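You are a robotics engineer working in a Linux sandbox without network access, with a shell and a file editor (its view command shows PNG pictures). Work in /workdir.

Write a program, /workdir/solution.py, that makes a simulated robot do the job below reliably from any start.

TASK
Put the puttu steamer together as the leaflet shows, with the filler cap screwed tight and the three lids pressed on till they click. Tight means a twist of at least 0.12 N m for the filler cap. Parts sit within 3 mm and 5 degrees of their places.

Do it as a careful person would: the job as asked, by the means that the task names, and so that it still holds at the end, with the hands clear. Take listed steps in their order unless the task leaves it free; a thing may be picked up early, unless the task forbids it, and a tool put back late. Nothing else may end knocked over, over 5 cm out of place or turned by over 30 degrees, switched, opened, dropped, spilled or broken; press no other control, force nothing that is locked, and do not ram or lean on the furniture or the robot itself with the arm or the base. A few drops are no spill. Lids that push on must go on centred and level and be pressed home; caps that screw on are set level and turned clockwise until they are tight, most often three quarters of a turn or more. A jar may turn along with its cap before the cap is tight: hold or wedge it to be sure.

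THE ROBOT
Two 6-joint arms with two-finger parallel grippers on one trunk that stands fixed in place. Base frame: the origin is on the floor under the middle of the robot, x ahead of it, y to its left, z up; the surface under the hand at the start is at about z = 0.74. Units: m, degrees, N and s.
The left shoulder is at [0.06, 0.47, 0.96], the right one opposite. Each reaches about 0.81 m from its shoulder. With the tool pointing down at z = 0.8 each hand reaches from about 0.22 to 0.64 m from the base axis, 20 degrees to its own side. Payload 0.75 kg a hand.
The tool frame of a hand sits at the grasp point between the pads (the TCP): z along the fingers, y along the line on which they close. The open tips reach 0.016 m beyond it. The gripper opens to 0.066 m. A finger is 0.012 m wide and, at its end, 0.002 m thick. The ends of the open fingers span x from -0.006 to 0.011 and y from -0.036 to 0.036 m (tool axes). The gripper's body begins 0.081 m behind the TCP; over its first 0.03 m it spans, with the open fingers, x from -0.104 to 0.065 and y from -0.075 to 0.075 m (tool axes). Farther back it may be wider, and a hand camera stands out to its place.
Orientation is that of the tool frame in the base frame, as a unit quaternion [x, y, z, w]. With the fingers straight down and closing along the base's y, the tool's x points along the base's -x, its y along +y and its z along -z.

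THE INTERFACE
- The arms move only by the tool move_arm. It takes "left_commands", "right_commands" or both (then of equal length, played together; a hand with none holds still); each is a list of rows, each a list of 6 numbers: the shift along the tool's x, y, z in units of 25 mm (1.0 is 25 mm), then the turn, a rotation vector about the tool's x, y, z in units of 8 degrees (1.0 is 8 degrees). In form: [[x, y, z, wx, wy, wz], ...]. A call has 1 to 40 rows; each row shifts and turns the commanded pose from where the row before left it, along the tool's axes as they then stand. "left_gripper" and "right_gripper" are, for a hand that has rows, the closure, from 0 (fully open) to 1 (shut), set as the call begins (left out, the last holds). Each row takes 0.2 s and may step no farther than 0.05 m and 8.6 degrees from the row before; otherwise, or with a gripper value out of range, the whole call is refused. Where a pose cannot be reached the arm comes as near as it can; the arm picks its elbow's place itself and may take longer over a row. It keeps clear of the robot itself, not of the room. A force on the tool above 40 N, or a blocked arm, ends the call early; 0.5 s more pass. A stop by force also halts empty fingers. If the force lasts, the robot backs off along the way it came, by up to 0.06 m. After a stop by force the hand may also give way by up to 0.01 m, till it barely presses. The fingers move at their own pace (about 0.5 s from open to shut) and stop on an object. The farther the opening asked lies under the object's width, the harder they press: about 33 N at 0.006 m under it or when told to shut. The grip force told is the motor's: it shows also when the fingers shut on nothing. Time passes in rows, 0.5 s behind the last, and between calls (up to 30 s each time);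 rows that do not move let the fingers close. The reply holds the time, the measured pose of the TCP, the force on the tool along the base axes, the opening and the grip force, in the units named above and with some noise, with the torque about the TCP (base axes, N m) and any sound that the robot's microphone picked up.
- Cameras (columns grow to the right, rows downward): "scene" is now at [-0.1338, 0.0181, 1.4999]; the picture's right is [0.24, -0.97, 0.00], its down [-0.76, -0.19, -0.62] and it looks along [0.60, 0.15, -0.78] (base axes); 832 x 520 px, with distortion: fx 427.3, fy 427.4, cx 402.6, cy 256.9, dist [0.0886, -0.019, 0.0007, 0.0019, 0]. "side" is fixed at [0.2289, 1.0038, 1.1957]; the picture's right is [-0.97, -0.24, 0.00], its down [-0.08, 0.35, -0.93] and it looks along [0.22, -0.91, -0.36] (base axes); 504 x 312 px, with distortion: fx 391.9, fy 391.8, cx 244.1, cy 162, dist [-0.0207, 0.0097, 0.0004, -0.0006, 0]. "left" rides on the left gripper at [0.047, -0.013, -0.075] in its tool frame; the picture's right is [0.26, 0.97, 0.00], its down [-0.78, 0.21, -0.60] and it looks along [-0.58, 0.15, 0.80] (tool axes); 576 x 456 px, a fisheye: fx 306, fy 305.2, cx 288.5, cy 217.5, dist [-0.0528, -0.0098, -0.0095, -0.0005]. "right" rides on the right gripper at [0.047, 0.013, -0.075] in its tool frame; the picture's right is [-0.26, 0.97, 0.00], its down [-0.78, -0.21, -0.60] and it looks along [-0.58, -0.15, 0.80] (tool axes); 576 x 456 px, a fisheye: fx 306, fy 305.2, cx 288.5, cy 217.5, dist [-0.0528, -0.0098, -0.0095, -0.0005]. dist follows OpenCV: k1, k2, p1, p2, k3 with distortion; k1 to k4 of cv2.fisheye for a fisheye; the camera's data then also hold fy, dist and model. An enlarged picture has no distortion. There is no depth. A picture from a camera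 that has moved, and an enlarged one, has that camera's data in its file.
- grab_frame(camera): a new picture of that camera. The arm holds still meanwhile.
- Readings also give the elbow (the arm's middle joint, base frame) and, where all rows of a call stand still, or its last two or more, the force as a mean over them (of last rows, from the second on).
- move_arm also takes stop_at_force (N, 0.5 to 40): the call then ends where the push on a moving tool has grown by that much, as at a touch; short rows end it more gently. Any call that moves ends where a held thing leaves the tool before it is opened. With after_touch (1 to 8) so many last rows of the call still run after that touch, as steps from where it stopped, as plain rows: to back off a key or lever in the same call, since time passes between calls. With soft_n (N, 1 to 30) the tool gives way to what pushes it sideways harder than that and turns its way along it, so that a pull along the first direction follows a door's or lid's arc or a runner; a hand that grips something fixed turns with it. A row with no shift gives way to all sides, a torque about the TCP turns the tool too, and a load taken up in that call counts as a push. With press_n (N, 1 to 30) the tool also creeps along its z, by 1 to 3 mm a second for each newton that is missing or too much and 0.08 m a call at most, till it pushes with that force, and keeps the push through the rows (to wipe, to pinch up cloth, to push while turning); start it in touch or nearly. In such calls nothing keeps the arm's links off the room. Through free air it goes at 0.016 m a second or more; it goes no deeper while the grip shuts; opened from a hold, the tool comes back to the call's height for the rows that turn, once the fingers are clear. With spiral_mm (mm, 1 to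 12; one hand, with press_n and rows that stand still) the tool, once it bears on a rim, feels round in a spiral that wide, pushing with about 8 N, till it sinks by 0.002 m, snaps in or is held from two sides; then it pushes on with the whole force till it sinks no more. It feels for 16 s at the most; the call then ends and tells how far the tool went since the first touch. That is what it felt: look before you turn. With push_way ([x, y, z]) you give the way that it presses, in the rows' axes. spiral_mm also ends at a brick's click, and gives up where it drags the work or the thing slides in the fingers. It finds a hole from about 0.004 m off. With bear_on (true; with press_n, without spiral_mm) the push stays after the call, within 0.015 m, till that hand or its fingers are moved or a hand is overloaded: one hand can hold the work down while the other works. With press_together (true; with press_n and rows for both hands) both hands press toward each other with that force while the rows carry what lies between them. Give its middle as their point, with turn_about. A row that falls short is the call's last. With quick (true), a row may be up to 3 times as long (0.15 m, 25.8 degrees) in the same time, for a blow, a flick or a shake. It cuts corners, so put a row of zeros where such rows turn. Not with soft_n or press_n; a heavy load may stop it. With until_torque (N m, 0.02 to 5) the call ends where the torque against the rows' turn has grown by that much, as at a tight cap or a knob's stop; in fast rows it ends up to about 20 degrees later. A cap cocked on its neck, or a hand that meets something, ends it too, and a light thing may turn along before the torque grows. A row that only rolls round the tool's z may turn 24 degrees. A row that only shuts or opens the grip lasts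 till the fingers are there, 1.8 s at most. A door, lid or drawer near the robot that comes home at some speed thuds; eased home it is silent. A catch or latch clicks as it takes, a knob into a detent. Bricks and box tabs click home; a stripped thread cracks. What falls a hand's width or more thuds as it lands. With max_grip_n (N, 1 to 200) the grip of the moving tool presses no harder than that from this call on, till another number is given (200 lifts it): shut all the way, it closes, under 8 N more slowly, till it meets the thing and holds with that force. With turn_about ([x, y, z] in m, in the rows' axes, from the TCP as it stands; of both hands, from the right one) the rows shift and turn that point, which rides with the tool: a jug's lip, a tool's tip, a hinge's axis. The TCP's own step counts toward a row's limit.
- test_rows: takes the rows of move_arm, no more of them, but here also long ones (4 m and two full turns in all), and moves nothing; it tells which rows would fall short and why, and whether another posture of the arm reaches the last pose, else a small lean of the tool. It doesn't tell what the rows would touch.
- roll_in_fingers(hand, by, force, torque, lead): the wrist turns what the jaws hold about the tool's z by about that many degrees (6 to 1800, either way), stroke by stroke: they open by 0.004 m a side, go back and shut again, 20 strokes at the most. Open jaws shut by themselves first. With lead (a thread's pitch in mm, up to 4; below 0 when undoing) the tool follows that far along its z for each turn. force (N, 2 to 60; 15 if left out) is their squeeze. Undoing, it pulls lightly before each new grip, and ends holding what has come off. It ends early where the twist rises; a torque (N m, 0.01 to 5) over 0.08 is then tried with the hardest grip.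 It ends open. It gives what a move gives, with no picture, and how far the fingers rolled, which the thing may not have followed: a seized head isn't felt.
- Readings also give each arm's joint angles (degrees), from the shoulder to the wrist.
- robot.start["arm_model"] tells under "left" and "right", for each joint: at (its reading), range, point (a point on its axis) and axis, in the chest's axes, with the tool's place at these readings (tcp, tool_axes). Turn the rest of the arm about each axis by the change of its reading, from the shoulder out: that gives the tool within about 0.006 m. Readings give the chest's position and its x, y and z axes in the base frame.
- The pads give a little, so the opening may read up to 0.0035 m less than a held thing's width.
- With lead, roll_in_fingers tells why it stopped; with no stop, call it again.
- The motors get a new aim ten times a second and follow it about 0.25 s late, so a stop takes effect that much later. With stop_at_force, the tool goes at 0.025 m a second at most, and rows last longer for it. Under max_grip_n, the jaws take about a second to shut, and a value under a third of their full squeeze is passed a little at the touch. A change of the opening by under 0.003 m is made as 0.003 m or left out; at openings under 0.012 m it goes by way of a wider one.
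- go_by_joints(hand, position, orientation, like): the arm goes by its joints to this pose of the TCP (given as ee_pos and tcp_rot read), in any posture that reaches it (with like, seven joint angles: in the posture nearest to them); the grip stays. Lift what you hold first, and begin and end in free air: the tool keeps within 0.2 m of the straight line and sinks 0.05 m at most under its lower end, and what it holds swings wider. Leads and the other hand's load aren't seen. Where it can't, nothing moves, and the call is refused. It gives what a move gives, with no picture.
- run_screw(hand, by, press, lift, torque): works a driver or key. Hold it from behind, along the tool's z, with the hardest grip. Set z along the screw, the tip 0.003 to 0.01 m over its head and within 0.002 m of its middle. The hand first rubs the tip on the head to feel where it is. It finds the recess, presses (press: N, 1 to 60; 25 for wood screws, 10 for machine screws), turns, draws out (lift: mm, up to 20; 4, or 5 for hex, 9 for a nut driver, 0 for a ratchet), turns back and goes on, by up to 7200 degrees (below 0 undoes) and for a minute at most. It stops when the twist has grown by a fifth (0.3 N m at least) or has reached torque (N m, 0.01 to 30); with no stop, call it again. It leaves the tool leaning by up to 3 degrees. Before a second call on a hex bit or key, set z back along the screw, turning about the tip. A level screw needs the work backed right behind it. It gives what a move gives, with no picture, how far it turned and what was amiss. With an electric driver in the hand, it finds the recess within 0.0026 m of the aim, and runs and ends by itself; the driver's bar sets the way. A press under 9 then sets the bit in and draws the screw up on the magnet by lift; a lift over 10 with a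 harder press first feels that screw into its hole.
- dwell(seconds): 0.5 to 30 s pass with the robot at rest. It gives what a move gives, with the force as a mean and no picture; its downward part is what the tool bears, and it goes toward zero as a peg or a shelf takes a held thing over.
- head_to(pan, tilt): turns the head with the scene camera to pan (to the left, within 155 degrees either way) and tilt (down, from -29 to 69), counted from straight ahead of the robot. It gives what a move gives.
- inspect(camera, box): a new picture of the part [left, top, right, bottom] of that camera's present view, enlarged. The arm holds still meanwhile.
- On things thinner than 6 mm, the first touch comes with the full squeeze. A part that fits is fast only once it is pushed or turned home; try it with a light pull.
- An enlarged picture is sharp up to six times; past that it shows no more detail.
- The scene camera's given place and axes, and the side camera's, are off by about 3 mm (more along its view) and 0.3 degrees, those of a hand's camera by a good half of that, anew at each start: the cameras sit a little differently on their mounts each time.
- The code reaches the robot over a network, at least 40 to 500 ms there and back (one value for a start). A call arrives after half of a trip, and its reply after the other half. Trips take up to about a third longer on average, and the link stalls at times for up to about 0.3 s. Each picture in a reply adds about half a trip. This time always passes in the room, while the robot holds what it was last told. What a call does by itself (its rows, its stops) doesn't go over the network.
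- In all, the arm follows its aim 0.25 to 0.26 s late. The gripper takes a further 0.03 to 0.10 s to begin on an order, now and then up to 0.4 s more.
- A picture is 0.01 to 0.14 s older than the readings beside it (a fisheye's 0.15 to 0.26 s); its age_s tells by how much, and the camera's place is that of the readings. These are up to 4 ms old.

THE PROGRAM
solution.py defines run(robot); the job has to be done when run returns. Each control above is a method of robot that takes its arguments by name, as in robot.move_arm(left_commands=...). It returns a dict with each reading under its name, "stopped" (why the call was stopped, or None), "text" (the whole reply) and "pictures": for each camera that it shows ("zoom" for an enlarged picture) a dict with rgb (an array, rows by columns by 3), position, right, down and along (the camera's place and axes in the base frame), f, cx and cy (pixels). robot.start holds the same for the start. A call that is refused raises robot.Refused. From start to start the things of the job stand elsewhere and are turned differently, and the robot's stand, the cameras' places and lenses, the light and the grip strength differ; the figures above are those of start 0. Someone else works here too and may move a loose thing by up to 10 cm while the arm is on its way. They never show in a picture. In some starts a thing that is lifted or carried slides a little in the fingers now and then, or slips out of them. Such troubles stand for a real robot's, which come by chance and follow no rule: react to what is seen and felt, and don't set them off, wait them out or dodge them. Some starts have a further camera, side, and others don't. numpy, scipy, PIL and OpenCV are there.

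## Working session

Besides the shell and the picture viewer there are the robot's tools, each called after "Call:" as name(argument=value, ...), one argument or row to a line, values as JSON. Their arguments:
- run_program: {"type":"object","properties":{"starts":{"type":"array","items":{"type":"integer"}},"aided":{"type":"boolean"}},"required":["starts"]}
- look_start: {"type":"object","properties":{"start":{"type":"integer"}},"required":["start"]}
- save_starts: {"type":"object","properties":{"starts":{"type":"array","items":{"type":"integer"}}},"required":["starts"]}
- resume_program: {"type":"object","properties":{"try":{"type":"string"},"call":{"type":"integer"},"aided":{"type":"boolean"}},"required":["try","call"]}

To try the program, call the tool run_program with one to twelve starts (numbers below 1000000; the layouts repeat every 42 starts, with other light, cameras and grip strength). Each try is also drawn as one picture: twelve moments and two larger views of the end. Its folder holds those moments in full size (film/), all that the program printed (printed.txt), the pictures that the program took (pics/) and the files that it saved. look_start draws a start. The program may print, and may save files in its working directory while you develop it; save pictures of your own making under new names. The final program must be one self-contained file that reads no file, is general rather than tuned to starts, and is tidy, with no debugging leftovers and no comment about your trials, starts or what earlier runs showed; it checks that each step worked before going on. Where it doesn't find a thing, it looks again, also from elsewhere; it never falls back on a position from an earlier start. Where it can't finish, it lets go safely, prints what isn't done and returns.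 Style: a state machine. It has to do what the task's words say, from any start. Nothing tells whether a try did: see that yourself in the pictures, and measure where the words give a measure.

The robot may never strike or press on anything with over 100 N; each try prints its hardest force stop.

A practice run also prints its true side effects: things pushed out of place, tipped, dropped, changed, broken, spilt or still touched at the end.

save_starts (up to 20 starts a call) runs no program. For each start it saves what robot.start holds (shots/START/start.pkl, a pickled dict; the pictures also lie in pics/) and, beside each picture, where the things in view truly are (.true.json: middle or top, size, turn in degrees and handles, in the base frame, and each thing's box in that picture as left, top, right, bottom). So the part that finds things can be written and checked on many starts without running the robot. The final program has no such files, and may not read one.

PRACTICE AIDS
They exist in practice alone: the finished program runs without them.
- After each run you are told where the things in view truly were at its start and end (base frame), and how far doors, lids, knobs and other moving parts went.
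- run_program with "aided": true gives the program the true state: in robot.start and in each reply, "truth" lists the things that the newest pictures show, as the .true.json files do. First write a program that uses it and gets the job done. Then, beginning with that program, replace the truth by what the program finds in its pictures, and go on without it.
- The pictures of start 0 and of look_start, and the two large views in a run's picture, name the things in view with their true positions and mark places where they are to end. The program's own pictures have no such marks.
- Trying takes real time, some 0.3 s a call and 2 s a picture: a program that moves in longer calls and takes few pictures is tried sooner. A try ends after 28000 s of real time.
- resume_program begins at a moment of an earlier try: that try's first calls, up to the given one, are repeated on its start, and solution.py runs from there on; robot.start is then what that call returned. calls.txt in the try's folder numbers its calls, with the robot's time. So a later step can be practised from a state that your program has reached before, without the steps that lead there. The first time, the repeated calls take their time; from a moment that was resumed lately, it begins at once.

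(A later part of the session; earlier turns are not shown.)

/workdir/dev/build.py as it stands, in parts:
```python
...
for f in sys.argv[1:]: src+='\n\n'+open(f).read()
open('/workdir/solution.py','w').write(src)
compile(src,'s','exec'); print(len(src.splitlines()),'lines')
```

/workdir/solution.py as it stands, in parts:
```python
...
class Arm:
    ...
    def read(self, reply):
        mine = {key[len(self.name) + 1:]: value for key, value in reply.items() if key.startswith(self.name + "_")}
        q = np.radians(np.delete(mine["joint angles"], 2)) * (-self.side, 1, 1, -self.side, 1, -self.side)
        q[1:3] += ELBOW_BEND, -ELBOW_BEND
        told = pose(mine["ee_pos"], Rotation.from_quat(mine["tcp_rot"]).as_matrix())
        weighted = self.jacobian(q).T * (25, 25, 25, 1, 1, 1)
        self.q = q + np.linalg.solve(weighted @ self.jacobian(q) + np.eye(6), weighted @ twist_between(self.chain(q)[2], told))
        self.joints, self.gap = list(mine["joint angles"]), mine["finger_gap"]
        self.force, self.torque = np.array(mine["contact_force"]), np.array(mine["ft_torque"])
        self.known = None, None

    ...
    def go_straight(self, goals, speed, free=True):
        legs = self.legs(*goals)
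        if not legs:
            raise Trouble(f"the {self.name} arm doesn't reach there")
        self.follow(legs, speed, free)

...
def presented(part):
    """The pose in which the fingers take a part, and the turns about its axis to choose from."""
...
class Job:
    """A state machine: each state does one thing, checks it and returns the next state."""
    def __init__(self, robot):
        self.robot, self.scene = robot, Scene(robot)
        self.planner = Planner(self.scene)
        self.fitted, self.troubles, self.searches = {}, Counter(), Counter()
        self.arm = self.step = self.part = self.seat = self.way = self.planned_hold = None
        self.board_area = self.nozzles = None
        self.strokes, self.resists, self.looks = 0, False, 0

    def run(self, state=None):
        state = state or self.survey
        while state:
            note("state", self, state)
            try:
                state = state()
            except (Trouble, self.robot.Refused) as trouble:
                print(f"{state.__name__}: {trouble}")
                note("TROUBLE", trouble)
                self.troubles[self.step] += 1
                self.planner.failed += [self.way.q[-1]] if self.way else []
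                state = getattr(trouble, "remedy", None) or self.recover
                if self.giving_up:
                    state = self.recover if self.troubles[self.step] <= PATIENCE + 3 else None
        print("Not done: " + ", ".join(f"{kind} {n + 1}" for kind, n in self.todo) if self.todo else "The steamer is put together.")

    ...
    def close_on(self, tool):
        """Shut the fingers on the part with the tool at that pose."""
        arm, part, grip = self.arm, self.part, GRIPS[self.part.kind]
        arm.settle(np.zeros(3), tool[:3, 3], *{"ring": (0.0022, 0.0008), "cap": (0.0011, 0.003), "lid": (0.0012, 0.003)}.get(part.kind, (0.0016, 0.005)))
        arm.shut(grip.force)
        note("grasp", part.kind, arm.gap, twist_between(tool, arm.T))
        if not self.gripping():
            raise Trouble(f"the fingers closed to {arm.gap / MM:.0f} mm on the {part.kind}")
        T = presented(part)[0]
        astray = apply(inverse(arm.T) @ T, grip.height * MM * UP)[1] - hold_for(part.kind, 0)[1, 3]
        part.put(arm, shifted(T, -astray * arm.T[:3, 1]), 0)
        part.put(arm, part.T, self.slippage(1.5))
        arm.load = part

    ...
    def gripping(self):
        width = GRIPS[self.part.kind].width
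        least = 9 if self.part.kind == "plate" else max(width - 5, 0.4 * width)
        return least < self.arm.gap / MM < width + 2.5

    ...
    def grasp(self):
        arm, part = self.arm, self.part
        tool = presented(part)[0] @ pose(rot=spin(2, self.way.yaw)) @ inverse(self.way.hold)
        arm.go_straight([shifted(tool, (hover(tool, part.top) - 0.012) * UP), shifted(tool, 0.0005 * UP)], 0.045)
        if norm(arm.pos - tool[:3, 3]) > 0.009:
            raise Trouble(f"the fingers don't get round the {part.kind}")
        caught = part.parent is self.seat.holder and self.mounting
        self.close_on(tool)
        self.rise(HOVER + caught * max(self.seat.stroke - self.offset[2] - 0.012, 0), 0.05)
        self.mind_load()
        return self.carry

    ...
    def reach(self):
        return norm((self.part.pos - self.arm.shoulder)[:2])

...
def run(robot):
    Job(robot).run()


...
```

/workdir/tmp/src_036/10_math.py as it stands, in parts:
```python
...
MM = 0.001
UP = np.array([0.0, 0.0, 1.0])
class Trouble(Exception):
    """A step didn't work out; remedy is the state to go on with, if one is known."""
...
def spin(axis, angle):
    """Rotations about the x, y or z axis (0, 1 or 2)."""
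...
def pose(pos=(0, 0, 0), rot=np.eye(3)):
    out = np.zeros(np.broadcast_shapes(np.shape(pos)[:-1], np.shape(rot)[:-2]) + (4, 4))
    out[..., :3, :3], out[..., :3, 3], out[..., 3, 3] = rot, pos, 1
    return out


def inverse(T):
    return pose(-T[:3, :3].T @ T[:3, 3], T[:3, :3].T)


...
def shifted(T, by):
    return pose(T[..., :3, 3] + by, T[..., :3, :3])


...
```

```bash
cd /workdir; cat src/50_scene.py; cat dev/tail.py; cat dev/off.py
```

```text
# ---------------------------------------------------------------- finding the parts and keeping track of them

WORK_AREA = (0.18, 0.74), (-0.45, 0.69)
BOARD_HEIGHT = 0.75
STANDING = spread((2.5, 2.5, 0.4), (0.15, 0.15, 1.0))
LYING = spread(2.5, (2, 2.5, 0))


class Scene:
    """The arms, the cameras and the parts that have been found."""

    def __init__(self, robot):
        self.robot, self.belief = robot, Belief()
        self.left, self.right = self.arms = [Arm(robot, self.belief, name) for name in ("left", "right")]
        self.head, self.board = Frame(self.belief), Frame(self.belief)
        self.board.put(None, pose(UP * BOARD_HEIGHT), spread((0, 0, 5), 0))
        self.parts, self.doubted = [], set()
        self.missing = [Part(self.belief, kind) for kind, count in COUNT.items() for _ in range(count)]
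        self.overview, self.last_seen = None, np.r_[np.mean(WORK_AREA, 1), BOARD_HEIGHT]

    def all(self, kind):
        return [part for part in self.parts if part.kind == kind]

    # -- pictures

    def aim_head(self):
        way = np.r_[np.mean(WORK_AREA, 1), BOARD_HEIGHT] - self.robot.start["pictures"]["scene"]["position"]
        self.robot.head_to(pan=float(np.degrees(np.arctan2(way[1], way[0]))),
                           tilt=float(np.degrees(np.arctan2(-way[2], norm(way[:2])))))
        self.robot.dwell(seconds=0.5)
        pic = self.robot.grab_frame(camera="scene")["pictures"]["scene"]
        self.head.put(None, camera_pose(pic), spread(3, 0.3))
        self.overview = View(pic, self.head)

    def zoom(self, points):
        """An enlarged picture from the head that takes in these points, without what the arms hide."""
        uv, size = self.overview.project(points), self.overview.size
        half = np.minimum(max((np.ptp(uv, axis=0) / size).max(), 1 / 6), 1) * size / 2
        middle = np.clip((uv.min(0) + uv.max(0)) / 2, half, size - half)
        box = np.r_[middle - half, middle + half].round().astype(int).tolist()
        view = View(self.robot.inspect(camera="scene", box=box)["pictures"]["zoom"], self.head)
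        for arm in self.arms:
            places = arm.chain(arm.q + arm.play(arm.q))[0]
            for piece in finger_pieces(arm.gap) + [box_points(box) for box in BODY]:
                view.cover(apply(arm.T, piece.reshape(-1, 3)), 3)
            for link in (places[1:3], places[2:4]):
                view.cover(padded(link, 0.045), 3)
        return view

    def zoom_on(self, parts, margin=0.015):
        return self.zoom(padded(np.vstack([part.skin for part in parts]), margin))

    def hand_view(self, arm):
        view = View(self.robot.grab_frame(camera=arm.name)["pictures"][arm.name], arm.camera)
        for piece in finger_pieces(arm.gap):
            view.cover(apply(arm.T, piece.reshape(-1, 3)), 4)
        return view

    # -- the search

    def search_from(self, arm, target):
        """Search for the missing parts around a point, with a hand's camera."""
        view = self.hand_view(arm)
        self.explain([view], [], 0)
        self.find([(view, np.add.outer(target[:2], (-0.1, 0.1)))])

    def stand(self, part, pos, cov=STANDING, yaw=0.0):
        part.put(self.board, pose(np.r_[pos[:2], self.board.pos[2]], spin(2, yaw)), cov)

    def spots(self, view, part, area, blur=2):
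        """The places in an area where the view has most edges like those of the part, if it were shifted there."""
        cell, grid, eye = 0.05, np.linspace(-0.025, 0.025, 21), view.camera.pos
        twists = np.zeros((6, grid.size ** 2))
        twists[:2] = np.reshape(np.meshgrid(grid, grid), (2, -1))
        found, was = [], part.T
        for x, y in itertools.product(*(np.arange(low + cell / 2, high + cell / 2, cell) for low, high in area)):
            part.put(part.parent, pose((x, y, was[2, 3]), was[:3, :3]), part.slack)
            points, ways, weights = part.outline(eye, (14 if part.kind in ("pot", "plate") else 6) * MM / norm(part.pos - eye))
            keep = ~part.hides(points, eye)
            if part.kind == "plate":
                keep &= abs(norm((points - part.pos)[:, :2]) - 0.05) > 0.03
            trace = Trace(view, part, points[keep], ways[keep], weights[keep])
            scores = trace.scores(twists, blur) / trace.weights.sum()
            found.append((scores.max(), np.array([x, y]) + twists[:2, scores.argmax()]))
        part.put(part.parent, was, part.slack)
        return sorted(found, key=lambda spot: -spot[0])

    def fit_standing(self, view, part, place):
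        """Fit a part that stands near this place; the pose and the share of its edges that were found."""
        results = []
        for yaw in np.radians(np.arange(0, 120, 15) if part.kind == "plate" else [0]):
            self.stand(part, place, spread((2.5, 2.5, 3), (0.15, 0.15, 6 * (part.kind == "plate"))), yaw)
            fit = Fit([view], [part], self.near(part)).search(3, 300).refine((2.0, 1.3, 1.0))
            results.append((self.evidence(fit), part.T))
            fit.undo()
        return max(results, key=lambda result: result[0])

    @staticmethod
    def evidence(fit):
        """The share of a single part's edges that were found, less if most of it is out of sight."""
        (view,), (part,), (match, count) = fit.views, fit.parts, fit.match()
        eye = view.camera.pos
        points = part.outline(eye, 4 / view.f[0])[0]
        return match * min(1.0, 0.5 + 0.7 * count / (~part.hides(points, eye)).sum()) * (count > 25)

    def near(self, part):
        return [other for other in self.parts if other is not part and norm(other.middle - part.middle) < 0.3]

    def overlaps(self, part):
        core = (part.skin + part.middle) / 2
        return any(other.distance(part.skin).min() < -0.004 or norm(other.middle - core).min() < 0.6 * RADIUS[other.kind] * MM
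                   for other in self.near(part))

    def confirm(self, part, T, view, least):
        """Count a part that may stand at T as found if it does; without a view, a close look is taken."""
        part.put(self.board, T, spread((3, 3, 5), (0.3, 0.3, 2 * (part.kind == "plate"))))
        if self.overlaps(part):
            return False
        view = view or self.zoom_on([part])
        fit = Fit([view], [part], self.near(part)).search().refine()
        found, evidence = part.T, self.evidence(fit)
        sunk = part.kind == "tube" and part.pos[2] < self.board.pos[2] - 0.006
        fit.undo()
        note("confirm", part.kind, found[:3, 3], (evidence, fit.match()[1]))
        if evidence < least:
            return False
        if not sunk:
            ray = found[:3, 3] - view.camera.pos
            level = found[:3, 3] + ray * (self.board.pos[2] - found[2, 3]) / ray[2]
            self.stand(part, level, yaw=np.arctan2(found[1, 0], found[0, 0]))
        else:
            part.put(self.board, found, spread(4, 0.3))
        Fit([view], [part], self.near(part)).search().refine().accept()
        self.missing.remove(part)
        self.parts.append(part)
        return True

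    def tiles(self):
        """Pictures from the head that cover the work area, each with its piece of that."""
        cuts = [np.linspace(low, high, 1 + int(np.ceil((high - low) / most))) for (low, high), most in zip(WORK_AREA, (0.3, 0.4))]
        areas = [(across, along) for across in zip(cuts[0], cuts[0][1:]) for along in zip(cuts[1], cuts[1][1:])]
        return [(self.zoom(padded(np.array(list(itertools.product(*area, (0.75, 0.87)))), 0.06)), area) for area in areas]

    def find(self, tiles, least=0.8):
        """Search the pictures for the missing parts, standing upright."""
        for kind in COUNT:
            wanted = [part for part in self.missing if part.kind == kind]
            if not wanted:
                continue
            self.stand(wanted[0], (0, 0))
            spots = sorted((spot + (view,) for view, area in tiles for spot in self.spots(view, wanted[0], area)),
                           key=lambda spot: -spot[0])
            places, fits = [], []
            for score, place, view in spots:
                self.stand(wanted[0], place)
                if score > 0.45 and len(places) < len(wanted) + 4 and all(norm(place - other) > 0.012 for other in places) \
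                        and not self.overlaps(wanted[0]):
                    places.append(place)
                    fits.append(self.fit_standing(view, wanted[0], place) + (view,))
                    if sum(fit[0] > 0.9 for fit in fits) == len(wanted):
                        break
            for match, T, view in sorted(fits, key=lambda fit: -fit[0]):
                plain = view.fisheye or match > 0.92 and kind not in ("pot", "plate", "tube")
                if wanted and match > least and self.confirm(wanted[0], T, view if plain else None, least - 0.1):
                    wanted.pop(0)

    def find_fallen(self, part, tiles, least=0.8):
        """Search the pictures for a missing part that lies on its side, perhaps with one end on something."""
        spots, tried, fits = [], [], []
        for (view, _), other in itertools.product(tiles, self.parts):
            view.cover(other.skin, 2)
        for yaw in np.radians(np.arange(0, 180, 6)):
            lying = pose(UP * (self.board.pos[2] + RADIUS[part.kind] * MM), spin(2, yaw) @ spin(1, np.pi / 2))
            part.put(self.board, lying, LYING)
            spots += [(score, shifted(lying, np.r_[place, 0]), view) for view, area in tiles for score, place in self.spots(view, part, area, 4)]
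        for score, T, view in sorted(spots, key=lambda spot: -spot[0])[:500]:
            part.put(self.board, T, LYING)
            if len(tried) < 10 and all(norm(part.middle - other) > 0.02 for other in tried) and not self.overlaps(part) \
                    and min(norm(part.middle - arm.shoulder) for arm in self.arms) < 0.75:
                tried.append(part.middle)
                for way_round in (T, T @ pose(UP * HEIGHT[part.kind] * MM, spin(0, np.pi))):
                    part.put(self.board, way_round, 16 * LYING)
                    fit = Fit([view], [part], self.near(part)).search(10, 6000).refine()
                    fits.append((self.evidence(fit), part.T))
                    note("fallen", score, part.middle / MM, part.axis, self.evidence(fit), fit.match()[1])
                    fit.undo()
        for _, T in sorted(fits, key=lambda fit: -fit[0])[:3]:
            part.put(self.board, T, 4 * LYING)
            fit = Fit([self.zoom_on([part], 0.03)], [part], self.near(part)).search(10, 6000).refine()
            note("fallen!", part.middle / MM, part.axis, self.evidence(fit), fit.match()[1])
            if self.evidence(fit) > least:
                fit.accept()
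                self.missing.remove(part)
                return self.parts.append(part)
            fit.undo()

    # -- keeping track

    def pile(self, part):
        """The part and those that it bears."""
        return [other for other in self.parts if part in other.stack]

    def lose(self, part):
        for rider in self.pile(part):
            self.parts.remove(rider)
            self.missing.append(rider)
        self.last_seen = part.pos

    def look(self, focus, arm=None, head=True, least=0.55, else_at=()):
        """Correct the belief from fresh pictures; tells whether the parts in focus were about where they should be,
        or the first of them at one of the other poses given."""
        views = ([self.hand_view(arm)] if arm else []) + ([self.zoom_on(focus)] if head and focus else [])
        if len(else_at):
            self.pick_pose(views, focus[0], focus[1:], [focus[0].T] + list(else_at))
        return self.explain(views, focus, least)

    def pick_pose(self, views, part, bearers, poses):
        """Put a part at the pose near which it fits the views best; the first is the likeliest."""
        poses, pile, merits = inverse(part.parent.T) @ poses, self.pile(part), []
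        if bearers:
            self.explain(views, bearers, 0.55, pile)
        for local in poses:
            part.put(part.parent, part.parent.T @ local, part.slack)
            fit = Fit(views, pile, self.near(part)).search(5, 600).refine((2.0, 1.3, 1.0))
            match, count = fit.match()
            merits.append(match - 1 / np.sqrt(count + 1) + 0.08 * (not merits))
            fit.undo()
            note("pose", part.kind, match, count)
            if merits[-1] > 0.84:
                break
        part.put(part.parent, part.parent.T @ poses[np.argmax(merits)], part.slack)

    def explain(self, views, focus, least, unsure=()):
        """Fit all but the unsure parts to the views, allowing those in focus more and more freedom till they match."""
        for part in self.parts:
            part.loosen(spread(0.04, 0.01))
        cov, fits = self.belief.cov.copy(), []
        for freedom in (0, 1, 3):
            for part in {bearer for part in focus for bearer in part.stack}:
                part.loosen(freedom ** 2 * part.slack)
            fit = Fit(views, [part for part in self.parts if part not in unsure], unsure).search(8, 2000 * (1 + freedom)).refine()
            each = [fit.match(part, view) for part in focus + [None] for view in views]
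            seen = all(match > 0.55 or count < 40 for match, count in map(fit.match, focus)) \
                and all(match > least and count > 15 for match, count in map(fit.match, focus[:1])) and fit.match()[0] > 0.55
            note("look", fit, focus, seen, freedom)
            fit.undo()
            self.belief.cov[:] = cov
            if seen:
                fits.append((fit.merit() - 5 * freedom, fit))
                if all(match > 0.75 - 10 / max(count, 1) for match, count in each) \
                        and all(fit.match(part)[0] > 0.88 for part in focus if isinstance(part.parent, Arm)):
                    break
        if fits:
            fit = max(fits, key=lambda pair: pair[0])[1]
            fit.accept()
            self.doubted |= {part for part in self.parts if fit.match(part)[0] < 0.3 and fit.match(part)[1] > 60}
        return bool(fits)

    def retrace(self, plate):
        """Find the plate on the pot again, after it has turned or both have been moved."""
        pot, area = plate.parent, np.add.outer(plate.pos[:2], (-0.125, 0.125))
        place = self.spots(self.zoom(padded(plate.skin, 0.11)), plate, area)[0][1]
        self.stand(pot, pot.pos[:2] + place - plate.pos[:2], yaw=pot.yaw)
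        return self.look([plate], else_at=plate.T @ pose(rot=spin(2, np.radians(sorted(range(-180, 180, 10), key=abs)[1:]))))

    def review(self):
        """With the arms aside: give up the parts that are gone from their places, and search for all that are missing."""
        for plate in self.all("plate"):
            if isinstance(plate.parent, Part) and (self.look([plate], least=0.7) or self.retrace(plate)):
                self.doubted -= set(plate.stack)
        tiles = self.tiles()
        fit = Fit([view for view, _ in tiles], self.parts).refine()
        fit.undo()
        for part in list(self.parts):
            match, count = fit.match(part)
            loose = part.parent is self.board and len(self.pile(part)) == 1
            exposed = loose or part.kind == "tube"
            if part in self.parts and (exposed and match < 0.7 and count > 30 or part in self.doubted) \
                    and not isinstance(part.stack[-1].parent, Arm) and not self.look([part], least=0.7 if loose else 0.55):
                note("lost", part.kind, part.pos, match, count)
                self.lose(part)
        self.doubted = set()
        self.find(tiles)
        for part in [part for part in self.missing if part.kind in ("tube", "sleeve")]:
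            self.find_fallen(part, tiles)


import pickle, time, os
np.set_printoptions(precision=2, suppress=True, linewidth=200)
class Proxy:
    def __init__(s, robot, n=0): s.r, s.n, s.start, s.Refused, s.t = robot, n, robot.start, robot.Refused, 0
    def __getattr__(s, name):
        if name.startswith('__'): raise AttributeError(name)
        def f(**k):
            s.n += 1; r = getattr(s.r, name)(**k); s.t = r.get('t', s.t); s.last = r
            if r.get('truth'): s.truth = r['truth']
            for line in r['text'].splitlines():
                if any(w in line.lower() for w in ('sound', 'hear', 'click', 'thud', 'crack')): note('HEARD', line)
            if r.get('stopped'): note('STOPPED', r['stopped'])
            return r
        return f
class P(pickle.Pickler):
    def persistent_id(s, o): return 'robot' if isinstance(o, Proxy) else ('c', o.__name__) if isinstance(o, type) and globals().get(o.__name__) is o and o.__module__ == Job.__module__ else None
class U(pickle.Unpickler):
    def persistent_load(s, i): return ROBOT if i == 'robot' else globals()[i[1]]
def overlay(view, fit):
    im = view.rgb[..., ::-1].copy(); im[view.free == 0] = im[view.free == 0] * 0.7 + np.array([40, 0, 0])
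    for trace, hit in fit.hits:
        if trace.view is view:
            for (u, v), h in zip(np.round(trace.uv).astype(int), hit): im[v, u] = (0, 255, 0) if h else (0, 0, 255)
    return im
def note(tag, *a):
    log = open('log.txt', 'a'); head = f'{ROBOT.n:4d} {ROBOT.t:6.1f}'
    if tag == 'state':
        job, st = a; a = (st.__name__, job.todo[:1], job.arm and job.arm.name, f'cpu {time.process_time():.0f} wall {time.time() - T0:.0f}')
        os.makedirs('st', exist_ok=True); ov = job.scene.overview
        if ov is not None: ov.rgb = ov.image = ov.smooth = ov.free = None
        with open(f'st/{ROBOT.n}.pkl', 'wb') as f: P(f).dump((job, st.__name__))
    if tag == 'look':
        fit, focus, good, lvl = a; os.makedirs('ov', exist_ok=True); out = []
        for k, v in enumerate(fit.views):
            cv2.imwrite(f'ov/{ROBOT.n:04d}_{k}{'abcd'[lvl]}.jpg', overlay(v, fit), [cv2.IMWRITE_JPEG_QUALITY, 93])
            out.append('%.2f/%d' % fit.match(None, v) + ''.join(' %s %.2f/%d' % ((p.kind,) + fit.match(p, v)) for p in focus))
        a = (good, lvl, ' | '.join(out), 'u %.1f' % norm(fit.u), 'low:' + ','.join('%s %.2f/%d' % ((p.kind,) + fit.match(p)) for p in fit.parts if fit.match(p)[0] < .6 and fit.match(p)[1] > 25))
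    if tag == 'grasp': a = a[:2] + (a[2] * np.repeat([1000, 57.3], 3),)
    if tag == 'confirm': a = (a[0], a[1] * 1000, '%.2f/%d' % a[2])
    print(head, tag, *[round(x, 4) if isinstance(x, float) else x for x in a], file=log)
def run(robot):
    global ROBOT, T0
    T0 = time.time(); ROBOT = Proxy(robot)
    LEAFLET[:] = [s for s in LEAFLET if s[0] not in SKIP and s not in SKIP]
    if RESUME:
        ROBOT.n = RESUME[1]; job, name = U(open(f'/workdir/runs/{RESUME[0]}/st/{RESUME[1]}.pkl', 'rb')).load()
        job.troubles.clear()
        job.run(getattr(job, RESUME[2] if len(RESUME) > 2 else name.lstrip("_")))
    else:
        job = Job(ROBOT)
        job.run()
    note('state', job, job.review)
    print('todo', job.todo[:1], len(job.todo), 'wall', round(time.time() - T0))
import sys,pickle,glob,os,time
sys.path.insert(0,'/workdir/dev')
from mont import mont
for f in sorted(glob.glob('/workdir/src/*.py')): exec(compile(open(f).read(),f,'exec'))
exec(open('/workdir/dev/tail.py').read())
class Dummy:
    n=0;t=0;Refused=RuntimeError
ROBOT=Dummy(); T0=time.time()
def note(tag,*a):
    if tag not in('state',): print(tag,*a)
def load(run,n):
    return U(open(glob.glob(f'/workdir/runs/{run}*/st/{n}.pkl')[0],'rb')).load()[0]
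import json
def pics_of(run):
    d=glob.glob(f'/workdir/runs/{run}*')[0]
    calls=[int(l.split()[0]) for l in open(d+'/calls.txt') if l.split() and l.split()[0].isdigit() and l.split()[-1] in ('grab_frame','inspect')]
    files=sorted((f for f in glob.glob(d+'/pics/*.png') if not os.path.basename(f).startswith('000')),key=lambda f:int(os.path.basename(f).split('_')[0]))
    return dict(zip(calls[-len(files):],files))
def pic(f):
    d=json.load(open(f[:-4]+'.json')); d['rgb']=cv2.imread(f)[...,::-1].copy(); return d
def replay(run,n):
    """job at state n; pictures are served from the run, in order"""
    job=load(run,n); files=[f for k,f in sorted(pics_of(run).items()) if k>n]
    def serve(**k):
        f=files.pop(0); return {'pictures':{f[:-4].split('_')[-1]:pic(f)}}
    ROBOT.grab_frame=ROBOT.inspect=serve
    return job
_note=note
def note(tag,*a):
    if tag=='look':
        fit,focus,good,lvl=a
        mont([overlay(v,fit) for v in fit.views],2,'/workdir/tmp/m.png')
        print('look',good,lvl,' | '.join('%.2f/%d'%fit.match(None,v)+''.join(' %s %.2f/%d'%((p.kind,)+fit.match(p,v)) for p in focus) for v in fit.views))
    else: _note(tag,*a)
```

```bash
cd /workdir; cat src/10_math.py src/30_vision.py; cat dev/ed.py; cat dev/mock.py | head -80
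```

```text
import itertools
from collections import Counter, namedtuple

import cv2
import numpy as np
from scipy.ndimage import minimum_filter1d
from scipy.sparse.csgraph import dijkstra
from scipy.spatial.transform import Rotation

MM = 0.001
UP = np.array([0.0, 0.0, 1.0])


class Trouble(Exception):
    """A step didn't work out; remedy is the state to go on with, if one is known."""

    def __init__(self, what, remedy=None):
        super().__init__(what)
        self.remedy = remedy


# ---------------------------------------------------------------- rigid motions (4 x 4 matrices)

def norm(v):
    return np.linalg.norm(v, axis=-1)


def unit(v):
    return v / np.maximum(norm(v), 1e-12)[..., None]


def heading(angle):
    return np.stack([np.cos(angle), np.sin(angle), 0 * angle], -1)


def turn(rotvec):
    return cv2.Rodrigues(np.asarray(rotvec, float))[0]


def rotvec(rot):
    return Rotation.from_matrix(rot).as_rotvec()


def spin(axis, angle):
    """Rotations about the x, y or z axis (0, 1 or 2)."""
    i, j = (axis + 1) % 3, (axis + 2) % 3
    out = np.zeros(np.shape(angle) + (3, 3))
    out[..., axis, axis] = 1
    out[..., i, i] = out[..., j, j] = np.cos(angle)
    out[..., j, i] = np.sin(angle)
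    out[..., i, j] = -np.sin(angle)
    return out


def pose(pos=(0, 0, 0), rot=np.eye(3)):
    out = np.zeros(np.broadcast_shapes(np.shape(pos)[:-1], np.shape(rot)[:-2]) + (4, 4))
    out[..., :3, :3], out[..., :3, 3], out[..., 3, 3] = rot, pos, 1
    return out


def inverse(T):
    return pose(-T[:3, :3].T @ T[:3, 3], T[:3, :3].T)


def apply(T, points):
    if T.ndim > 2:
        return points @ np.swapaxes(T[:, :3, :3], 1, 2) + T[:, None, :3, 3]
    return np.asarray(points) @ T[:3, :3].T + T[:3, 3]


def shifted(T, by):
    return pose(T[..., :3, 3] + by, T[..., :3, :3])


def padded(points, margin):
    return (points[:, None] + margin * np.vstack([np.eye(3), -np.eye(3)])).reshape(-1, 3)


def twist_between(A, B):
    """The shift and the turn, in the outer axes, that take A onto B."""
    return np.r_[B[:3, 3] - A[:3, 3], rotvec(B[:3, :3] @ A[:3, :3].T)]


def carried(twists, lever):
    """Twists (in columns), told about a point that lies by lever from where they were told."""
    return np.vstack([twists[:3] + np.cross(twists[3:], lever, axis=0), twists[3:]])


def swing(a, b):
    """The shortest rotation that takes the direction a to b."""
    axis = np.cross(a, b)
    return turn(unit(axis) * np.arctan2(norm(axis), a @ b))


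def angle_between(a, b):
    return np.degrees(np.arctan2(norm(np.cross(a, b)), a @ b))


def wrapped(angle):
    return (angle + np.pi) % (2 * np.pi) - np.pi


def spread(shift, tilt):
    """Covariance of a twist from deviations in mm and degrees (each one number, or three)."""
    return np.diag(np.r_[np.ones(3) * shift * MM, np.radians(np.ones(3) * tilt)] ** 2 + 1e-16)


# ---------------------------------------------------------------- where things are, and how unsure that is

class Belief:
    """Corrections to the places of all things, with one covariance over all of them."""

    def __init__(self):
        self.x, self.cov = np.zeros(0), np.zeros((0, 0))

    def slot(self, size):
        self.x, self.cov = np.pad(self.x, (0, size)), np.pad(self.cov, (0, size))
        return slice(len(self.x) - size, len(self.x))


class Frame:
    """A thing that rides on its parent (None: on the floor), at a place that pictures may correct."""

    def __init__(self, belief):
        self.belief, self.slot = belief, belief.slot(6)
        self.parent = self.local = self.slack = None

    def put(self, parent, T, cov):
        """It is now at T, give or take cov (in its own axes) against the parent."""
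        self.parent, self.local, self.slack = parent, inverse(parent.T) @ T if parent else T, cov
        self.belief.x[self.slot] = self.belief.cov[self.slot] = self.belief.cov[:, self.slot] = 0
        self.loosen(cov)

    def loosen(self, cov):
        self.belief.cov[self.slot, self.slot] += cov

    @property
    def T(self):
        error = self.belief.x[self.slot]
        local = self.local @ pose(error[:3], turn(error[3:]))
        return self.parent.T @ local if self.parent else local

    @property
    def pos(self):
        return self.T[:3, 3]

    @property
    def axis(self):
        return self.T[:3, 2]

    @property
    def yaw(self):
        return np.arctan2(self.T[1, 0], self.T[0, 0])

    def slope(self):
        """How it moves with each number of the belief (6 rows)."""
        if self.parent:
            out = carried(self.parent.slope(), self.pos - self.parent.pos)
            rot = self.parent.T[:3, :3] @ self.local[:3, :3]
        else:
            out, rot = np.zeros((6, len(self.belief.x))), self.local[:3, :3]
        out[:, self.slot] += np.kron(np.eye(2), rot)
        return out

    def slope_against(self, other):
        return self.slope() - carried(other.slope(), self.pos - other.pos)


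# ---------------------------------------------------------------- pictures, and fitting the parts' edges to them

def camera_pose(pic):
    axes = Rotation.from_matrix(np.column_stack([pic["right"], pic["down"], pic["along"]]))
    return pose(pic["position"], axes.as_matrix())


class View:
    """A picture and the frame of its camera. free marks the pixels that may show parts."""

    def __init__(self, pic, camera):
        self.rgb, self.camera = pic["rgb"], camera
        self.size = np.array(self.rgb.shape[1::-1])
        self.f = np.array([pic["f"], pic.get("fy", pic["f"])])
        self.centre = np.array([pic["cx"], pic["cy"]])
        self.dist, self.fisheye = pic.get("dist"), pic.get("model") == "fisheye"
        self.free = np.zeros(self.rgb.shape[:2], np.uint8)
        self.free[3:-3, 3:-3] = 1
        if self.fisheye:
            rows, cols = np.indices(self.free.shape)
            self.free[np.hypot(cols - self.centre[0], rows - self.centre[1]) > 0.96 * self.f[0]] = 0
        self.image = np.sqrt(self.rgb.astype(np.float32) + 12) * 24
        self.smooth = cv2.GaussianBlur(self.image, (0, 0), 0.7)
        self.maps = {}

    def project(self, points):
        c = apply(inverse(self.camera.T), points)
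        if self.fisheye:
            r = norm(c[..., :2]) + 1e-12
            angle = np.minimum(np.arctan2(r, c[..., 2]), 1.3)
            xy = c[..., :2] * (angle * np.polyval(np.r_[self.dist[::-1], 1], angle ** 2) / r)[..., None]
        else:
            xy = c[..., :2] / np.maximum(c[..., 2:], 1e-3)
            if self.dist is not None:
                k1, k2, p1, p2, k3 = self.dist
                x, y = np.clip(xy[..., 0], -1.8, 1.8), np.clip(xy[..., 1], -1.8, 1.8)
                r2 = x * x + y * y
                gain = 1 + r2 * (k1 + r2 * (k2 + r2 * k3))
                xy = np.stack([x * gain + 2 * p1 * x * y + p2 * (r2 + 2 * x * x),
                               y * gain + 2 * p2 * x * y + p1 * (r2 + 2 * y * y)], -1)
        return xy * self.f + self.centre

    def shows(self, uv):
        at = np.clip(np.round(uv).astype(int), 0, self.size - 1)
        return self.free[at[..., 1], at[..., 0]] > 0

    def cover(self, points, margin):
        """Rule out the part of the picture that a convex body with these corners takes up."""
        hull = cv2.convexHull(np.clip(self.project(points), -9999, 9999).astype(np.int32))
        cv2.fillConvexPoly(self.free, hull, 0)
        cv2.polylines(self.free, [hull], True, 0, 2 * margin)

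    def edge_maps(self, blur):
        """For each of eight directions, how surely (0 to 1) an edge across it lies near each pixel."""
        if blur not in self.maps:
            if 0 not in self.maps:
                soft = cv2.GaussianBlur(self.image, (0, 0), 1.0)
                dx, dy = cv2.Sobel(soft, -1, 1, 0) / 8, cv2.Sobel(soft, -1, 0, 1) / 8
                xx, yy, xy = (dx * dx).sum(2), (dy * dy).sum(2), (dx * dy).sum(2)
                way, strength = 0.5 * np.arctan2(2 * xy, xx - yy), np.hypot(xx - yy, 2 * xy)
                sure = strength / (strength + 20 + 12 * np.median(strength))
                self.maps[0] = [(sure * np.cos(way - k * np.pi / 8) ** 12).astype(np.float32) for k in range(8)]
            disc = cv2.getStructuringElement(cv2.MORPH_ELLIPSE, (2 * (blur // 2) + 1,) * 2)
            maps = np.array([cv2.GaussianBlur(cv2.dilate(m, disc), (0, 0), 0.5 * blur) for m in self.maps[0]])
            maps[:, self.free == 0] = 0.2
            self.maps[blur] = maps
        return self.maps[blur]

    def edges_across(self, uv, normal, reach):
        """The edges on a line across each point: offsets in pixels, and how sure each is (0 where there is none)."""
        steps = np.arange(-reach - 1.5, reach + 1.6, 0.5)
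        line = steps[None, :, None] * normal[:, None]
        along = normal[:, ::-1] * (1, -1)
        colour = sum(cv2.remap(self.smooth, ((uv + k * along)[:, None] + line).astype(np.float32), None,
                               cv2.INTER_LINEAR, borderMode=cv2.BORDER_REPLICATE) for k in (-1.5, 0, 1.5)) / 3
        slope = norm(colour[:, 4:] - colour[:, :-4])
        before, here, after = slope[:, :-2], slope[:, 1:-1], slope[:, 2:]
        peak = (here >= before) & (here > after)
        offset = steps[3:-3] + 0.25 * peak * (before - after) / np.minimum(before - 2 * here + after, -1e-6)
        return offset, peak * here ** 2 / (here ** 2 + 14 * here + 150)


class Trace:
    """The edge points of a part that a view should show, some pixels apart, and how they move with the part."""

    def __init__(self, view, part, points, ways, weights):
        self.view, self.part, self.weights = view, part, weights
        self.uv = view.project(points)
        slope = np.stack(view.project(points + 1e-5 * np.eye(3)[:, None]) - self.uv, -1) / 1e-5
        self.normal = unit((slope @ ways[..., None])[..., 0])[:, ::-1] * (1, -1)
        self.motion = np.concatenate([slope, np.cross((points - part.pos)[:, None], slope)], -1)

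    def moves(self, twists):
        return (self.motion.reshape(-1, 6).astype(np.float32) @ twists.astype(np.float32)).reshape(len(self.uv), 2, -1)

    def scores(self, twists, blur):
        """How much of it lies on edges after each of the twists (in columns)."""
        moves = self.moves(twists)
        cols, rows = (np.clip(moves[:, k] + self.uv[:, k, None] + 0.5, 0, self.view.size[k] - 1).astype(int) for k in (0, 1))
        way = np.round(np.arctan2(self.normal[:, 1], self.normal[:, 0]) * 8 / np.pi).astype(int) % 8
        return self.weights @ self.view.edge_maps(blur)[way[:, None], rows, cols]


def traces(view, parts, others, pixels):
    """The traces of the parts in a view, without what they and the others hide."""
    eye, found = view.camera.pos, []
    for index, part in enumerate(parts):
        points, ways, weights = part.outline(eye, pixels / view.f[0])
        found.append((points, ways, weights, np.full(len(points), index)))
    columns = [np.concatenate(column) for column in zip(*found)]
    keep = view.shows(view.project(columns[0]))
    for part in list(parts) + list(others):
        keep[keep] = ~part.hides(columns[0][keep], eye)
    chosen = [keep & (columns[3] == index) for index in range(len(parts))]
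    return [Trace(view, part, *(column[mine] for column in columns[:3]))
            for part, mine in zip(parts, chosen) if mine.sum() >= 4]


class Fit:
    """Corrects the belief till the edges of the parts lie on those in the views. The others only hide things."""

    def __init__(self, views, parts, others=()):
        self.views, self.parts, self.others = views, parts, others
        self.belief = parts[0].belief
        self.start = self.belief.x.copy()
        self.root = np.linalg.cholesky(self.belief.cov + 1e-14 * np.eye(len(self.start)))
        self.u, self.cov = np.zeros(len(self.start)), np.eye(len(self.start))
        self.hits = []

    def traces(self, pixels):
        """Each trace with the twist of its part against its camera per standard deviation."""
        return [(trace, trace.part.slope_against(view.camera) @ self.root)
                for view in self.views for trace in traces(view, self.parts, self.others, pixels)]

    def move(self, step):
        self.u = self.u + step
        self.belief.x[:] = self.start + self.root @ self.u

    def search(self, rounds=7, draws=2000):
        """Find the edges roughly, anywhere within the belief's uncertainty."""
        random, lines = np.random.default_rng(0), self.traces(9)
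        if not lines:
            return self
        sway = sum(slope.T @ np.einsum("pia,pib->ab", trace.motion, trace.motion) @ slope / len(trace.uv)
                   for trace, slope in lines)
        size, ways = np.linalg.eigh(sway)
        ways = ways[:, size > 1.5][:, -14:]
        cov = 1.5 * np.eye(ways.shape[1])
        for _ in range(rounds if ways.size else 0):
            tries = np.linalg.cholesky(cov) @ random.standard_normal((len(cov), draws))
            tries[:, 0] = 0
            score, widest = -0.5 * ((tries + (self.u @ ways)[:, None]) ** 2).sum(0), 0
            for trace, slope in lines:
                twists = slope @ ways @ tries
                swept = np.median(trace.moves(twists[:, :50]).std(2))
                score += trace.scores(twists, int(np.clip(swept / 3.5, 1, 5)))
                widest = max(widest, swept)
            best = tries[:, np.argsort(-score)[:30]]
            self.move(ways @ best[:, 0])
            cov = 0.02 * (best - best[:, :1]) @ (best - best[:, :1]).T + 0.1 * cov
            if widest < 1.5:
                break
            lines = self.traces(9)
        return self

    def refine(self, widths=(3.0, 1.8, 1.2, 1.0)):
        """Lay the edges exactly."""
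        for width in widths:
            lines = [(trace, slope, (trace.normal[..., None] * trace.motion).sum(1))
                     + trace.view.edges_across(trace.uv, trace.normal, np.ceil(3 * width))
                     for trace, slope in self.traces(4)]
            step = np.zeros(len(self.u))
            for _ in range(4):
                matrix, pull, self.hits = np.eye(len(step)), -self.u, []
                for trace, slope, across, offset, sure in lines:
                    miss = offset - (across @ (slope @ step))[:, None]
                    merit = sure * np.exp(-0.5 * (miss / width) ** 2)
                    pick = np.arange(len(merit)), merit.argmax(1)
                    weighted = across.T * trace.weights * merit[pick] / (3 * width ** 2)
                    matrix += slope.T @ (weighted @ across) @ slope
                    pull = pull + slope.T @ (weighted @ offset[pick])
                    self.hits.append((trace, (sure * (abs(miss) < 1.2)).max(1) > 0.2))
                step = np.linalg.solve(matrix, pull)
            self.cov = np.linalg.inv(matrix)
            self.move(step)
        return self

    def match(self, part=None, view=None):
        """The share of the edges in sight that were found, and how many points are in sight."""
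        mine = [(trace.weights, hit) for trace, hit in self.hits if part in (None, trace.part) and view in (None, trace.view)]
        if not mine:
            return 0.0, 0
        weights, hit = (np.concatenate(column) for column in zip(*mine))
        return weights @ hit / weights.sum(), len(hit)

    def merit(self):
        return sum(trace.weights @ (hit - 0.5) for trace, hit in self.hits)

    def accept(self):
        self.move(0)
        cov = self.root @ self.cov @ self.root.T
        self.belief.cov[:] = (cov + cov.T) / 2

    def undo(self):
        self.belief.x[:] = self.start


def sub(f,a,b,n=1):
    import glob
    f=glob.glob(f'/workdir/src/{f}*')[0]
    s=open(f).read(); assert s.count(a)>=1,(f,a); open(f,'w').write(s.replace(a,b,n))
# the real state machine on ideal arms, with injected troubles: finds exceptions and endless loops
exec(open('/workdir/dev/dry.py').read().split("if __name__")[0])
import random
def mock(s,p_fail=0.0,seed=0,verbose=False):
    rnd=random.Random(seed); t0=time.time(); states=[]
    job=Job(Fake(pickle.load(open(f'/workdir/shots/{s}/start.pkl','rb')))); sc=job.scene; sc.board.put(None,pose(UP*.752),spread(0,0))
    home={}
    def first(*a,**k):
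        for kind,c in truth(s):
            p=[p for p in sc.missing if p.kind==kind][0]; sc.stand(p,c); sc.missing.remove(p); sc.parts.append(p)
        lid=sc.all('lid')[0].pos
        for k,p in enumerate([p for p in sc.missing if p.kind=='lid']):
            sc.stand(p,(lid[0]-.01,lid[1]-.11*(k+1)-.06*(s==18))); sc.missing.remove(p); sc.parts.append(p)
        for p in sc.parts: home[p]=p.pos
        sc.find=again
    def again(*a,**k):
        for p in list(sc.missing): sc.stand(p,home[p]); sc.missing.remove(p); sc.parts.append(p)
    def review(*a,**k):
        for p in sc.doubted:
            if p in sc.parts and p.parent is sc.board and p.kind!='pot': sc.lose(p)
        sc.doubted=set(); again()
    sc.find=first; sc.aim_head=lambda:None; sc.tiles=lambda:[]; sc.review=review
    sc.look=lambda *a,**k: rnd.random()>p_fail
    for arm in sc.arms:
        def take_over(arm=arm): arm.sure=True
        def send(aims,arm=arm,**o):
            assert np.isfinite(np.array(aims,float)).all()
            job.rows=getattr(job,'rows',0)+len(aims)+2.5
            arm.aim=np.array(aims[-1]); q=arm.aim-arm.hang(arm.aim)
            st=states[-1]
            if st in('screw','tighten','press','start_thread'): q=np.r_[arm.q[:5],q[5]]
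            arm.q=q; arm.torque=np.array([0,0,.3*(job.strokes>2)])
            if st=='press' and rnd.random()<.5: arm.heard='snap'
            arm.gap=GRIPS[job.part.kind].width*MM if arm.closure==1 and (arm.gap>0 ) else OPEN*(1-arm.closure)
            if arm.load and st in('carry','grasp') and rnd.random()<p_fail/2: arm.gap=0; raise Trouble('slipped')
            if rnd.random()<p_fail/8: raise Trouble('stopped')
            return {'stopped':None}
        arm.send=send; arm.take_over=take_over; arm.settle=lambda *a,**k:None
    def nt(tag,*a):
        if tag=='state':
            states.append(a[1].__name__)
            if len(states)>900: raise SystemExit('LOOP '+' '.join(states[-30:]))
            if a[1].__name__=='enter' :
                job.arm.q=job.arm.solve(job.tool_over_seat(job.seat.stroke-.004))
    globals()['note']=nt
    import io,contextlib
    out=io.StringIO()
    with contextlib.redirect_stdout(out): job.run()
    L=out.getvalue().splitlines()
    print(s,len(states),'states',{k:v for k,v in Counter(states).items() if k in('set_down','make_room','review','recover','tamp','search')},len(L)-1,'troubles:',L[-1][:30],'cpu %.0fs sim %.0fs'%(time.time()-t0,job.rows*.2), 'load' if job.arm and job.arm.load else '',flush=True)
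    if verbose or 'Not' in L[-1] or p_fail==0 and len(L)>1: print('   '+'\n   '.join(L[-9:-1]))
if __name__=='__main__':
    for s in sys.argv[2:]: mock(int(s),float(sys.argv[1]),int(s))
```

```bash
cd /workdir; cat > tmp/e.py <<'EOF'
import sys; sys.path.insert(0,'dev')
from ed import sub
sub('70','''        self.strokes, self.resists, self.looks = 0, False, 0
''','''        self.strokes, self.resists, self.looks = 0, False, 0
        self.deeper = Counter()
''')
sub('70','''        caught = part.parent is self.seat.holder and self.mounting
        self.close_on(tool)
''','''        caught = part.parent is self.seat.holder and self.mounting
        self.close_on(tool)
''')
sub('70','''        tool = presented(part)[0] @ pose(rot=spin(2, self.way.yaw)) @ inverse(self.way.hold)
        arm.go_straight([shifted(tool, (hover''','''        tool = presented(part)[0] @ pose(rot=spin(2, self.way.yaw)) @ inverse(self.way.hold)
        if part.kind == "ring" and part.parent is self.scene.board:
            tool = shifted(tool, -min(self.missed[arm], 2) * 0.8 * MM * UP)  # the tips ride over it if they are too high
        arm.go_straight([shifted(tool, (hover''')
sub('70','''        self.deeper = Counter()
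''','')
sub('70','''        self.fitted, self.troubles, self.searches = {}, Counter(), Counter()
''','''        self.fitted, self.troubles, self.searches, self.missed = {}, Counter(), Counter(), Counter()
''')
sub('70','''        if not self.gripping():
            raise Trouble(f"the fingers closed to''','''        if not self.gripping():
            self.missed[arm, part.kind] += 1
            raise Trouble(f"the fingers closed to''')
sub('70','self.missed[arm], 2)','self.missed[arm, "ring"], 2)')
s=open('src/10_math.py').read()
open('src/10_math.py','w').write('''"""Puts the puttu steamer together in the leaflet's order: plate, filler cap, rings, tubes, sleeves, sieves, lids.

The parts are found by fitting their edges to the pictures of the head and the hands, and the same fits tell where the
hands truly are. The left arm mounts the parts; the right one hands on those that are out of its reach.
The state machine is the class Job.
"""
'''+s)
EOF
python3 tmp/e.py
cat > dev/final.py <<'EOF'
import glob,re,ast
src=''.join(open(f).read() for f in sorted(glob.glob('/workdir/src/*.py'))).rstrip()+'\n'
src=re.sub(r'(?m)^ +note\(.*\)\n','',src)
def sub(a,b):
    global src
    assert src.count(a)==1,a
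    src=src.replace(a,b)
sub('''        self.joints, self.gap = list(mine["joint angles"]), mine["finger_gap"]
        self.force, self.torque = np.array(mine["contact_force"]), np.array(mine["ft_torque"])
''','''        self.joints, self.gap, self.torque = list(mine["joint angles"]), mine["finger_gap"], np.array(mine["ft_torque"])
''')
sub('for score, T, view in sorted(spots, key=lambda spot: -spot[0])[:500]','for _, T, view in sorted(spots, key=lambda spot: -spot[0])[:500]')
sub('''    def run(self, state=None):
        state = state or self.survey
''','''    def run(self):
        state = self.survey
''')
assert 'note' not in src and '.force' not in src.replace('grip.force','')
ast.parse(src); open('/workdir/solution.py','w').write(src); print(len(src.splitlines()),'lines')
EOF
python3 dev/final.py
cat > dev/lint.py <<'EOF'
import ast,re,builtins
src=open('/workdir/solution.py').read(); tree=ast.parse(src)
loads={n.id for n in ast.walk(tree) if isinstance(n,ast.Name) and isinstance(n.ctx,ast.Load)}
attrl={n.attr for n in ast.walk(tree) if isinstance(n,ast.Attribute) and isinstance(n.ctx,ast.Load)}
for n in ast.walk(tree):
    if isinstance(n,(ast.FunctionDef,ast.ClassDef)) and n.name not in loads|attrl and not n.name.startswith('__'): print('unused def',n.name)
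    if isinstance(n,ast.Attribute) and isinstance(n.ctx,ast.Store) and n.attr not in attrl: print('unused attr',n.attr,n.lineno)
    if isinstance(n,ast.FunctionDef):
        l={m.id for m in ast.walk(n) if isinstance(m,ast.Name) and isinstance(m.ctx,ast.Load)}
        for m in ast.walk(n):
            if isinstance(m,ast.Name) and isinstance(m.ctx,ast.Store) and m.id not in l and m.id!='_': print('unused local',n.name,m.id,m.lineno)
        for a in n.args.args:
            if a.arg not in l and a.arg!='self': print('unused arg',n.name,a.arg)
for n in tree.body:
    if isinstance(n,ast.Assign):
        for m in ast.walk(n):
            if isinstance(m,ast.Name) and isinstance(m.ctx,ast.Store) and m.id.isupper() and m.id not in loads: print('unused const',m.id)
    if isinstance(n,(ast.Import,ast.ImportFrom)):
        for a in n.names:
            if (a.asname or a.name) not in loads: print('unused import',a.name)
stores={n.id for n in ast.walk(tree) if isinstance(n,ast.Name) and isinstance(n.ctx,ast.Store)}|{n.name for n in ast.walk(tree) if isinstance(n,(ast.FunctionDef,ast.ClassDef,ast.ExceptHandler))}|{n.arg for n in ast.walk(tree) if isinstance(n,ast.arg)}|{(a.asname or a.name) for n in tree.body if isinstance(n,(ast.Import,ast.ImportFrom)) for a in n.names}
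print('undefined',loads-stores-set(dir(builtins)))
print('longest',sorted(map(len,src.splitlines()))[-8:])
EOF
python3 dev/lint.py; grep -n "\.rgb" solution.py; grep -n "#" solution.py | cut -c1-200
```

```text
2024 lines
unused attr remedy 25
undefined set()
longest [136, 137, 143, 144, 145, 146, 153, 159]
326:        self.rgb, self.camera = pic["rgb"], camera
327:        self.size = np.array(self.rgb.shape[1::-1])
331:        self.free = np.zeros(self.rgb.shape[:2], np.uint8)
336:        self.image = np.sqrt(self.rgb.astype(np.float32) + 12) * 24
28:# ---------------------------------------------------------------- rigid motions (4 x 4 matrices)
114:# ---------------------------------------------------------------- where things are, and how unsure that is
175:# ---------------------------------------------------------------- the parts (mm, from the middle of each foot)
315:# ---------------------------------------------------------------- pictures, and fitting the parts' edges to them
522:# ---------------------------------------------------------------- the arms
528:BRISK = 0.2  # m/s; faster moves need quick rows
530:STIFFNESS = np.array([63.0, 370.0, 330.0, 15.0, 55.0, 15.0])  # N m per radian
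531:FRICTION = np.radians([0.14, 0.68, 0.38, 0.15, 0.24, 0.14])  # how far a moving joint trails its aim
532:LOADED = np.radians([0.0, 0.066, 0.0, 0.0, 0.0, 0.0])  # and how much farther per N m of weight beyond 8
533:SAG = np.radians([0.0, 0.112, 0.02, 0.78, 0.42, 0.0])  # how far it hangs under its aim, per N m of weight
534:DROOP = np.radians([0.0, 0.0, 0.22, 0.0, 0.05, 0.0])  # and with no weight
535:CREEP = np.array([5.0, 22.0, 20.0])  # s in which the first three joints creep up to an aim within their friction
537:# A finger's sections (z, x range, range of y beyond the pad) and the boxes of the gripper's body, mm in tool axes.
581:    # -- geometry
643:    # -- motion
753:        smooth = abs(np.diff(path, axis=0)).max() < 0.5 and path[1:, 4].min() > min(0.14, self.q[4])  # the wrist must not flip
768:            if norm(miss) < 1 or boost.max() > 1.75:  # there, or held up by something
771:            step = np.linalg.pinv(slope * (1, 0, 1)) @ miss  # the shoulder only moves by jumps, so do without it if that will do
800:# ---------------------------------------------------------------- finding the parts and keeping track of them
823:    # -- pictures
858:    # -- the search
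993:    # -- keeping track
1081:# ---------------------------------------------------------------- planning grips and ways
1083:# How each part is held: that point along the finger lies at that height on the part, with the tips no lower than
1084:# floor (mm); the opening before and the force; the leans of the tool to choose from, best first (degrees; below 0
1085:# the camera is on the upper side, from where it sees down through the part).
1096:# What fits closely is hooked on: held askew with its low side beyond the rim, drawn against that and then swung down.
1097:# For each stage: its height over the rim, its shift toward the high side (mm) and its tilt (degrees).
1114:    aside = {"cap": (0, 0), "ring": (2, -RING_WALL)}.get(kind, (2, 0))  # the cap on the wrist's axis, the soft ring by its wall
1122:    high = unit(-part.axis * (1, 1, 0))  # a ring that hangs on a nozzle is taken by its high side, and the pinch levels it
1123:    tilt = 0.14 * (high @ unit(part.parent.pos - part.pos) > 0.2)  # away from the cap
1346:# ---------------------------------------------------------------- the job
1350:# Where each kind sits: on what, how high on it, how high above that it first meets something, from how high above
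1351:# it the hand may let it slide the rest of the way, and how closely it has to be aimed (mm).
1362:PLAY = {"plate": spread(1.5, (1.2, 1.2, 3)), "ring": spread(1.0, 2.0), "sieve": spread(1.3, 1.2)}  # of a part on its seat
1364:EASY_REACH = 0.565  # from the shoulder to the pot, for the cap to be turned with the fingers straight down
1365:TIGHT = 0.22  # N m as read: 0.12, the wrist's friction and a margin
1366:PATIENCE = 9  # troubles with one step
1412:    # -- moves
1493:    # -- measures
1575:    # -- states
1738:            tool = shifted(tool, -min(self.missed[arm, "ring"], 2) * 0.8 * MM * UP)  # the tips ride over it if they are too high
1788:        if part.kind == "ring":  # the finger inside it can't pass the nozzle, so it is let go just below the top
1812:            sight = part.pos - self.scene.head.pos  # it stands on the rim, which tells its place along the head's line of sight
1915:        if self.part.kind == "ring" and self.mounting:  # the inner finger must not drag it up again
1992:            if near and self.mounting and not self.gripping():  # it may have dropped into its place
```

```bash
cd /workdir; python3 - <<'EOF'
s=open('dev/final.py').read()
s=s.replace("assert 'note' not in src","""sub('''        self.rgb, self.camera = pic["rgb"], camera
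        self.size = np.array(self.rgb.shape[1::-1])
''','''        rgb, self.camera = pic["rgb"], camera
        self.size = np.array(rgb.shape[1::-1])
''')
src=src.replace('self.rgb','rgb')
assert 'note' not in src""")
open('dev/final.py','w').write(s)
EOF
timeout 500 python3 dev/mock.py 0.05 7 2>&1 | tail -5; python3 dev/final.py; python3 dev/lint.py; cp solution.py tmp/final_037.py; cp -r src tmp/src_037
```

```text
7 225 states {'recover': 7, 'review': 4} 7 troubles: The steamer is put together. cpu 53s sim 858s 
2024 lines
unused attr remedy 25
undefined set()
longest [136, 137, 143, 144, 145, 146, 153, 159]
```

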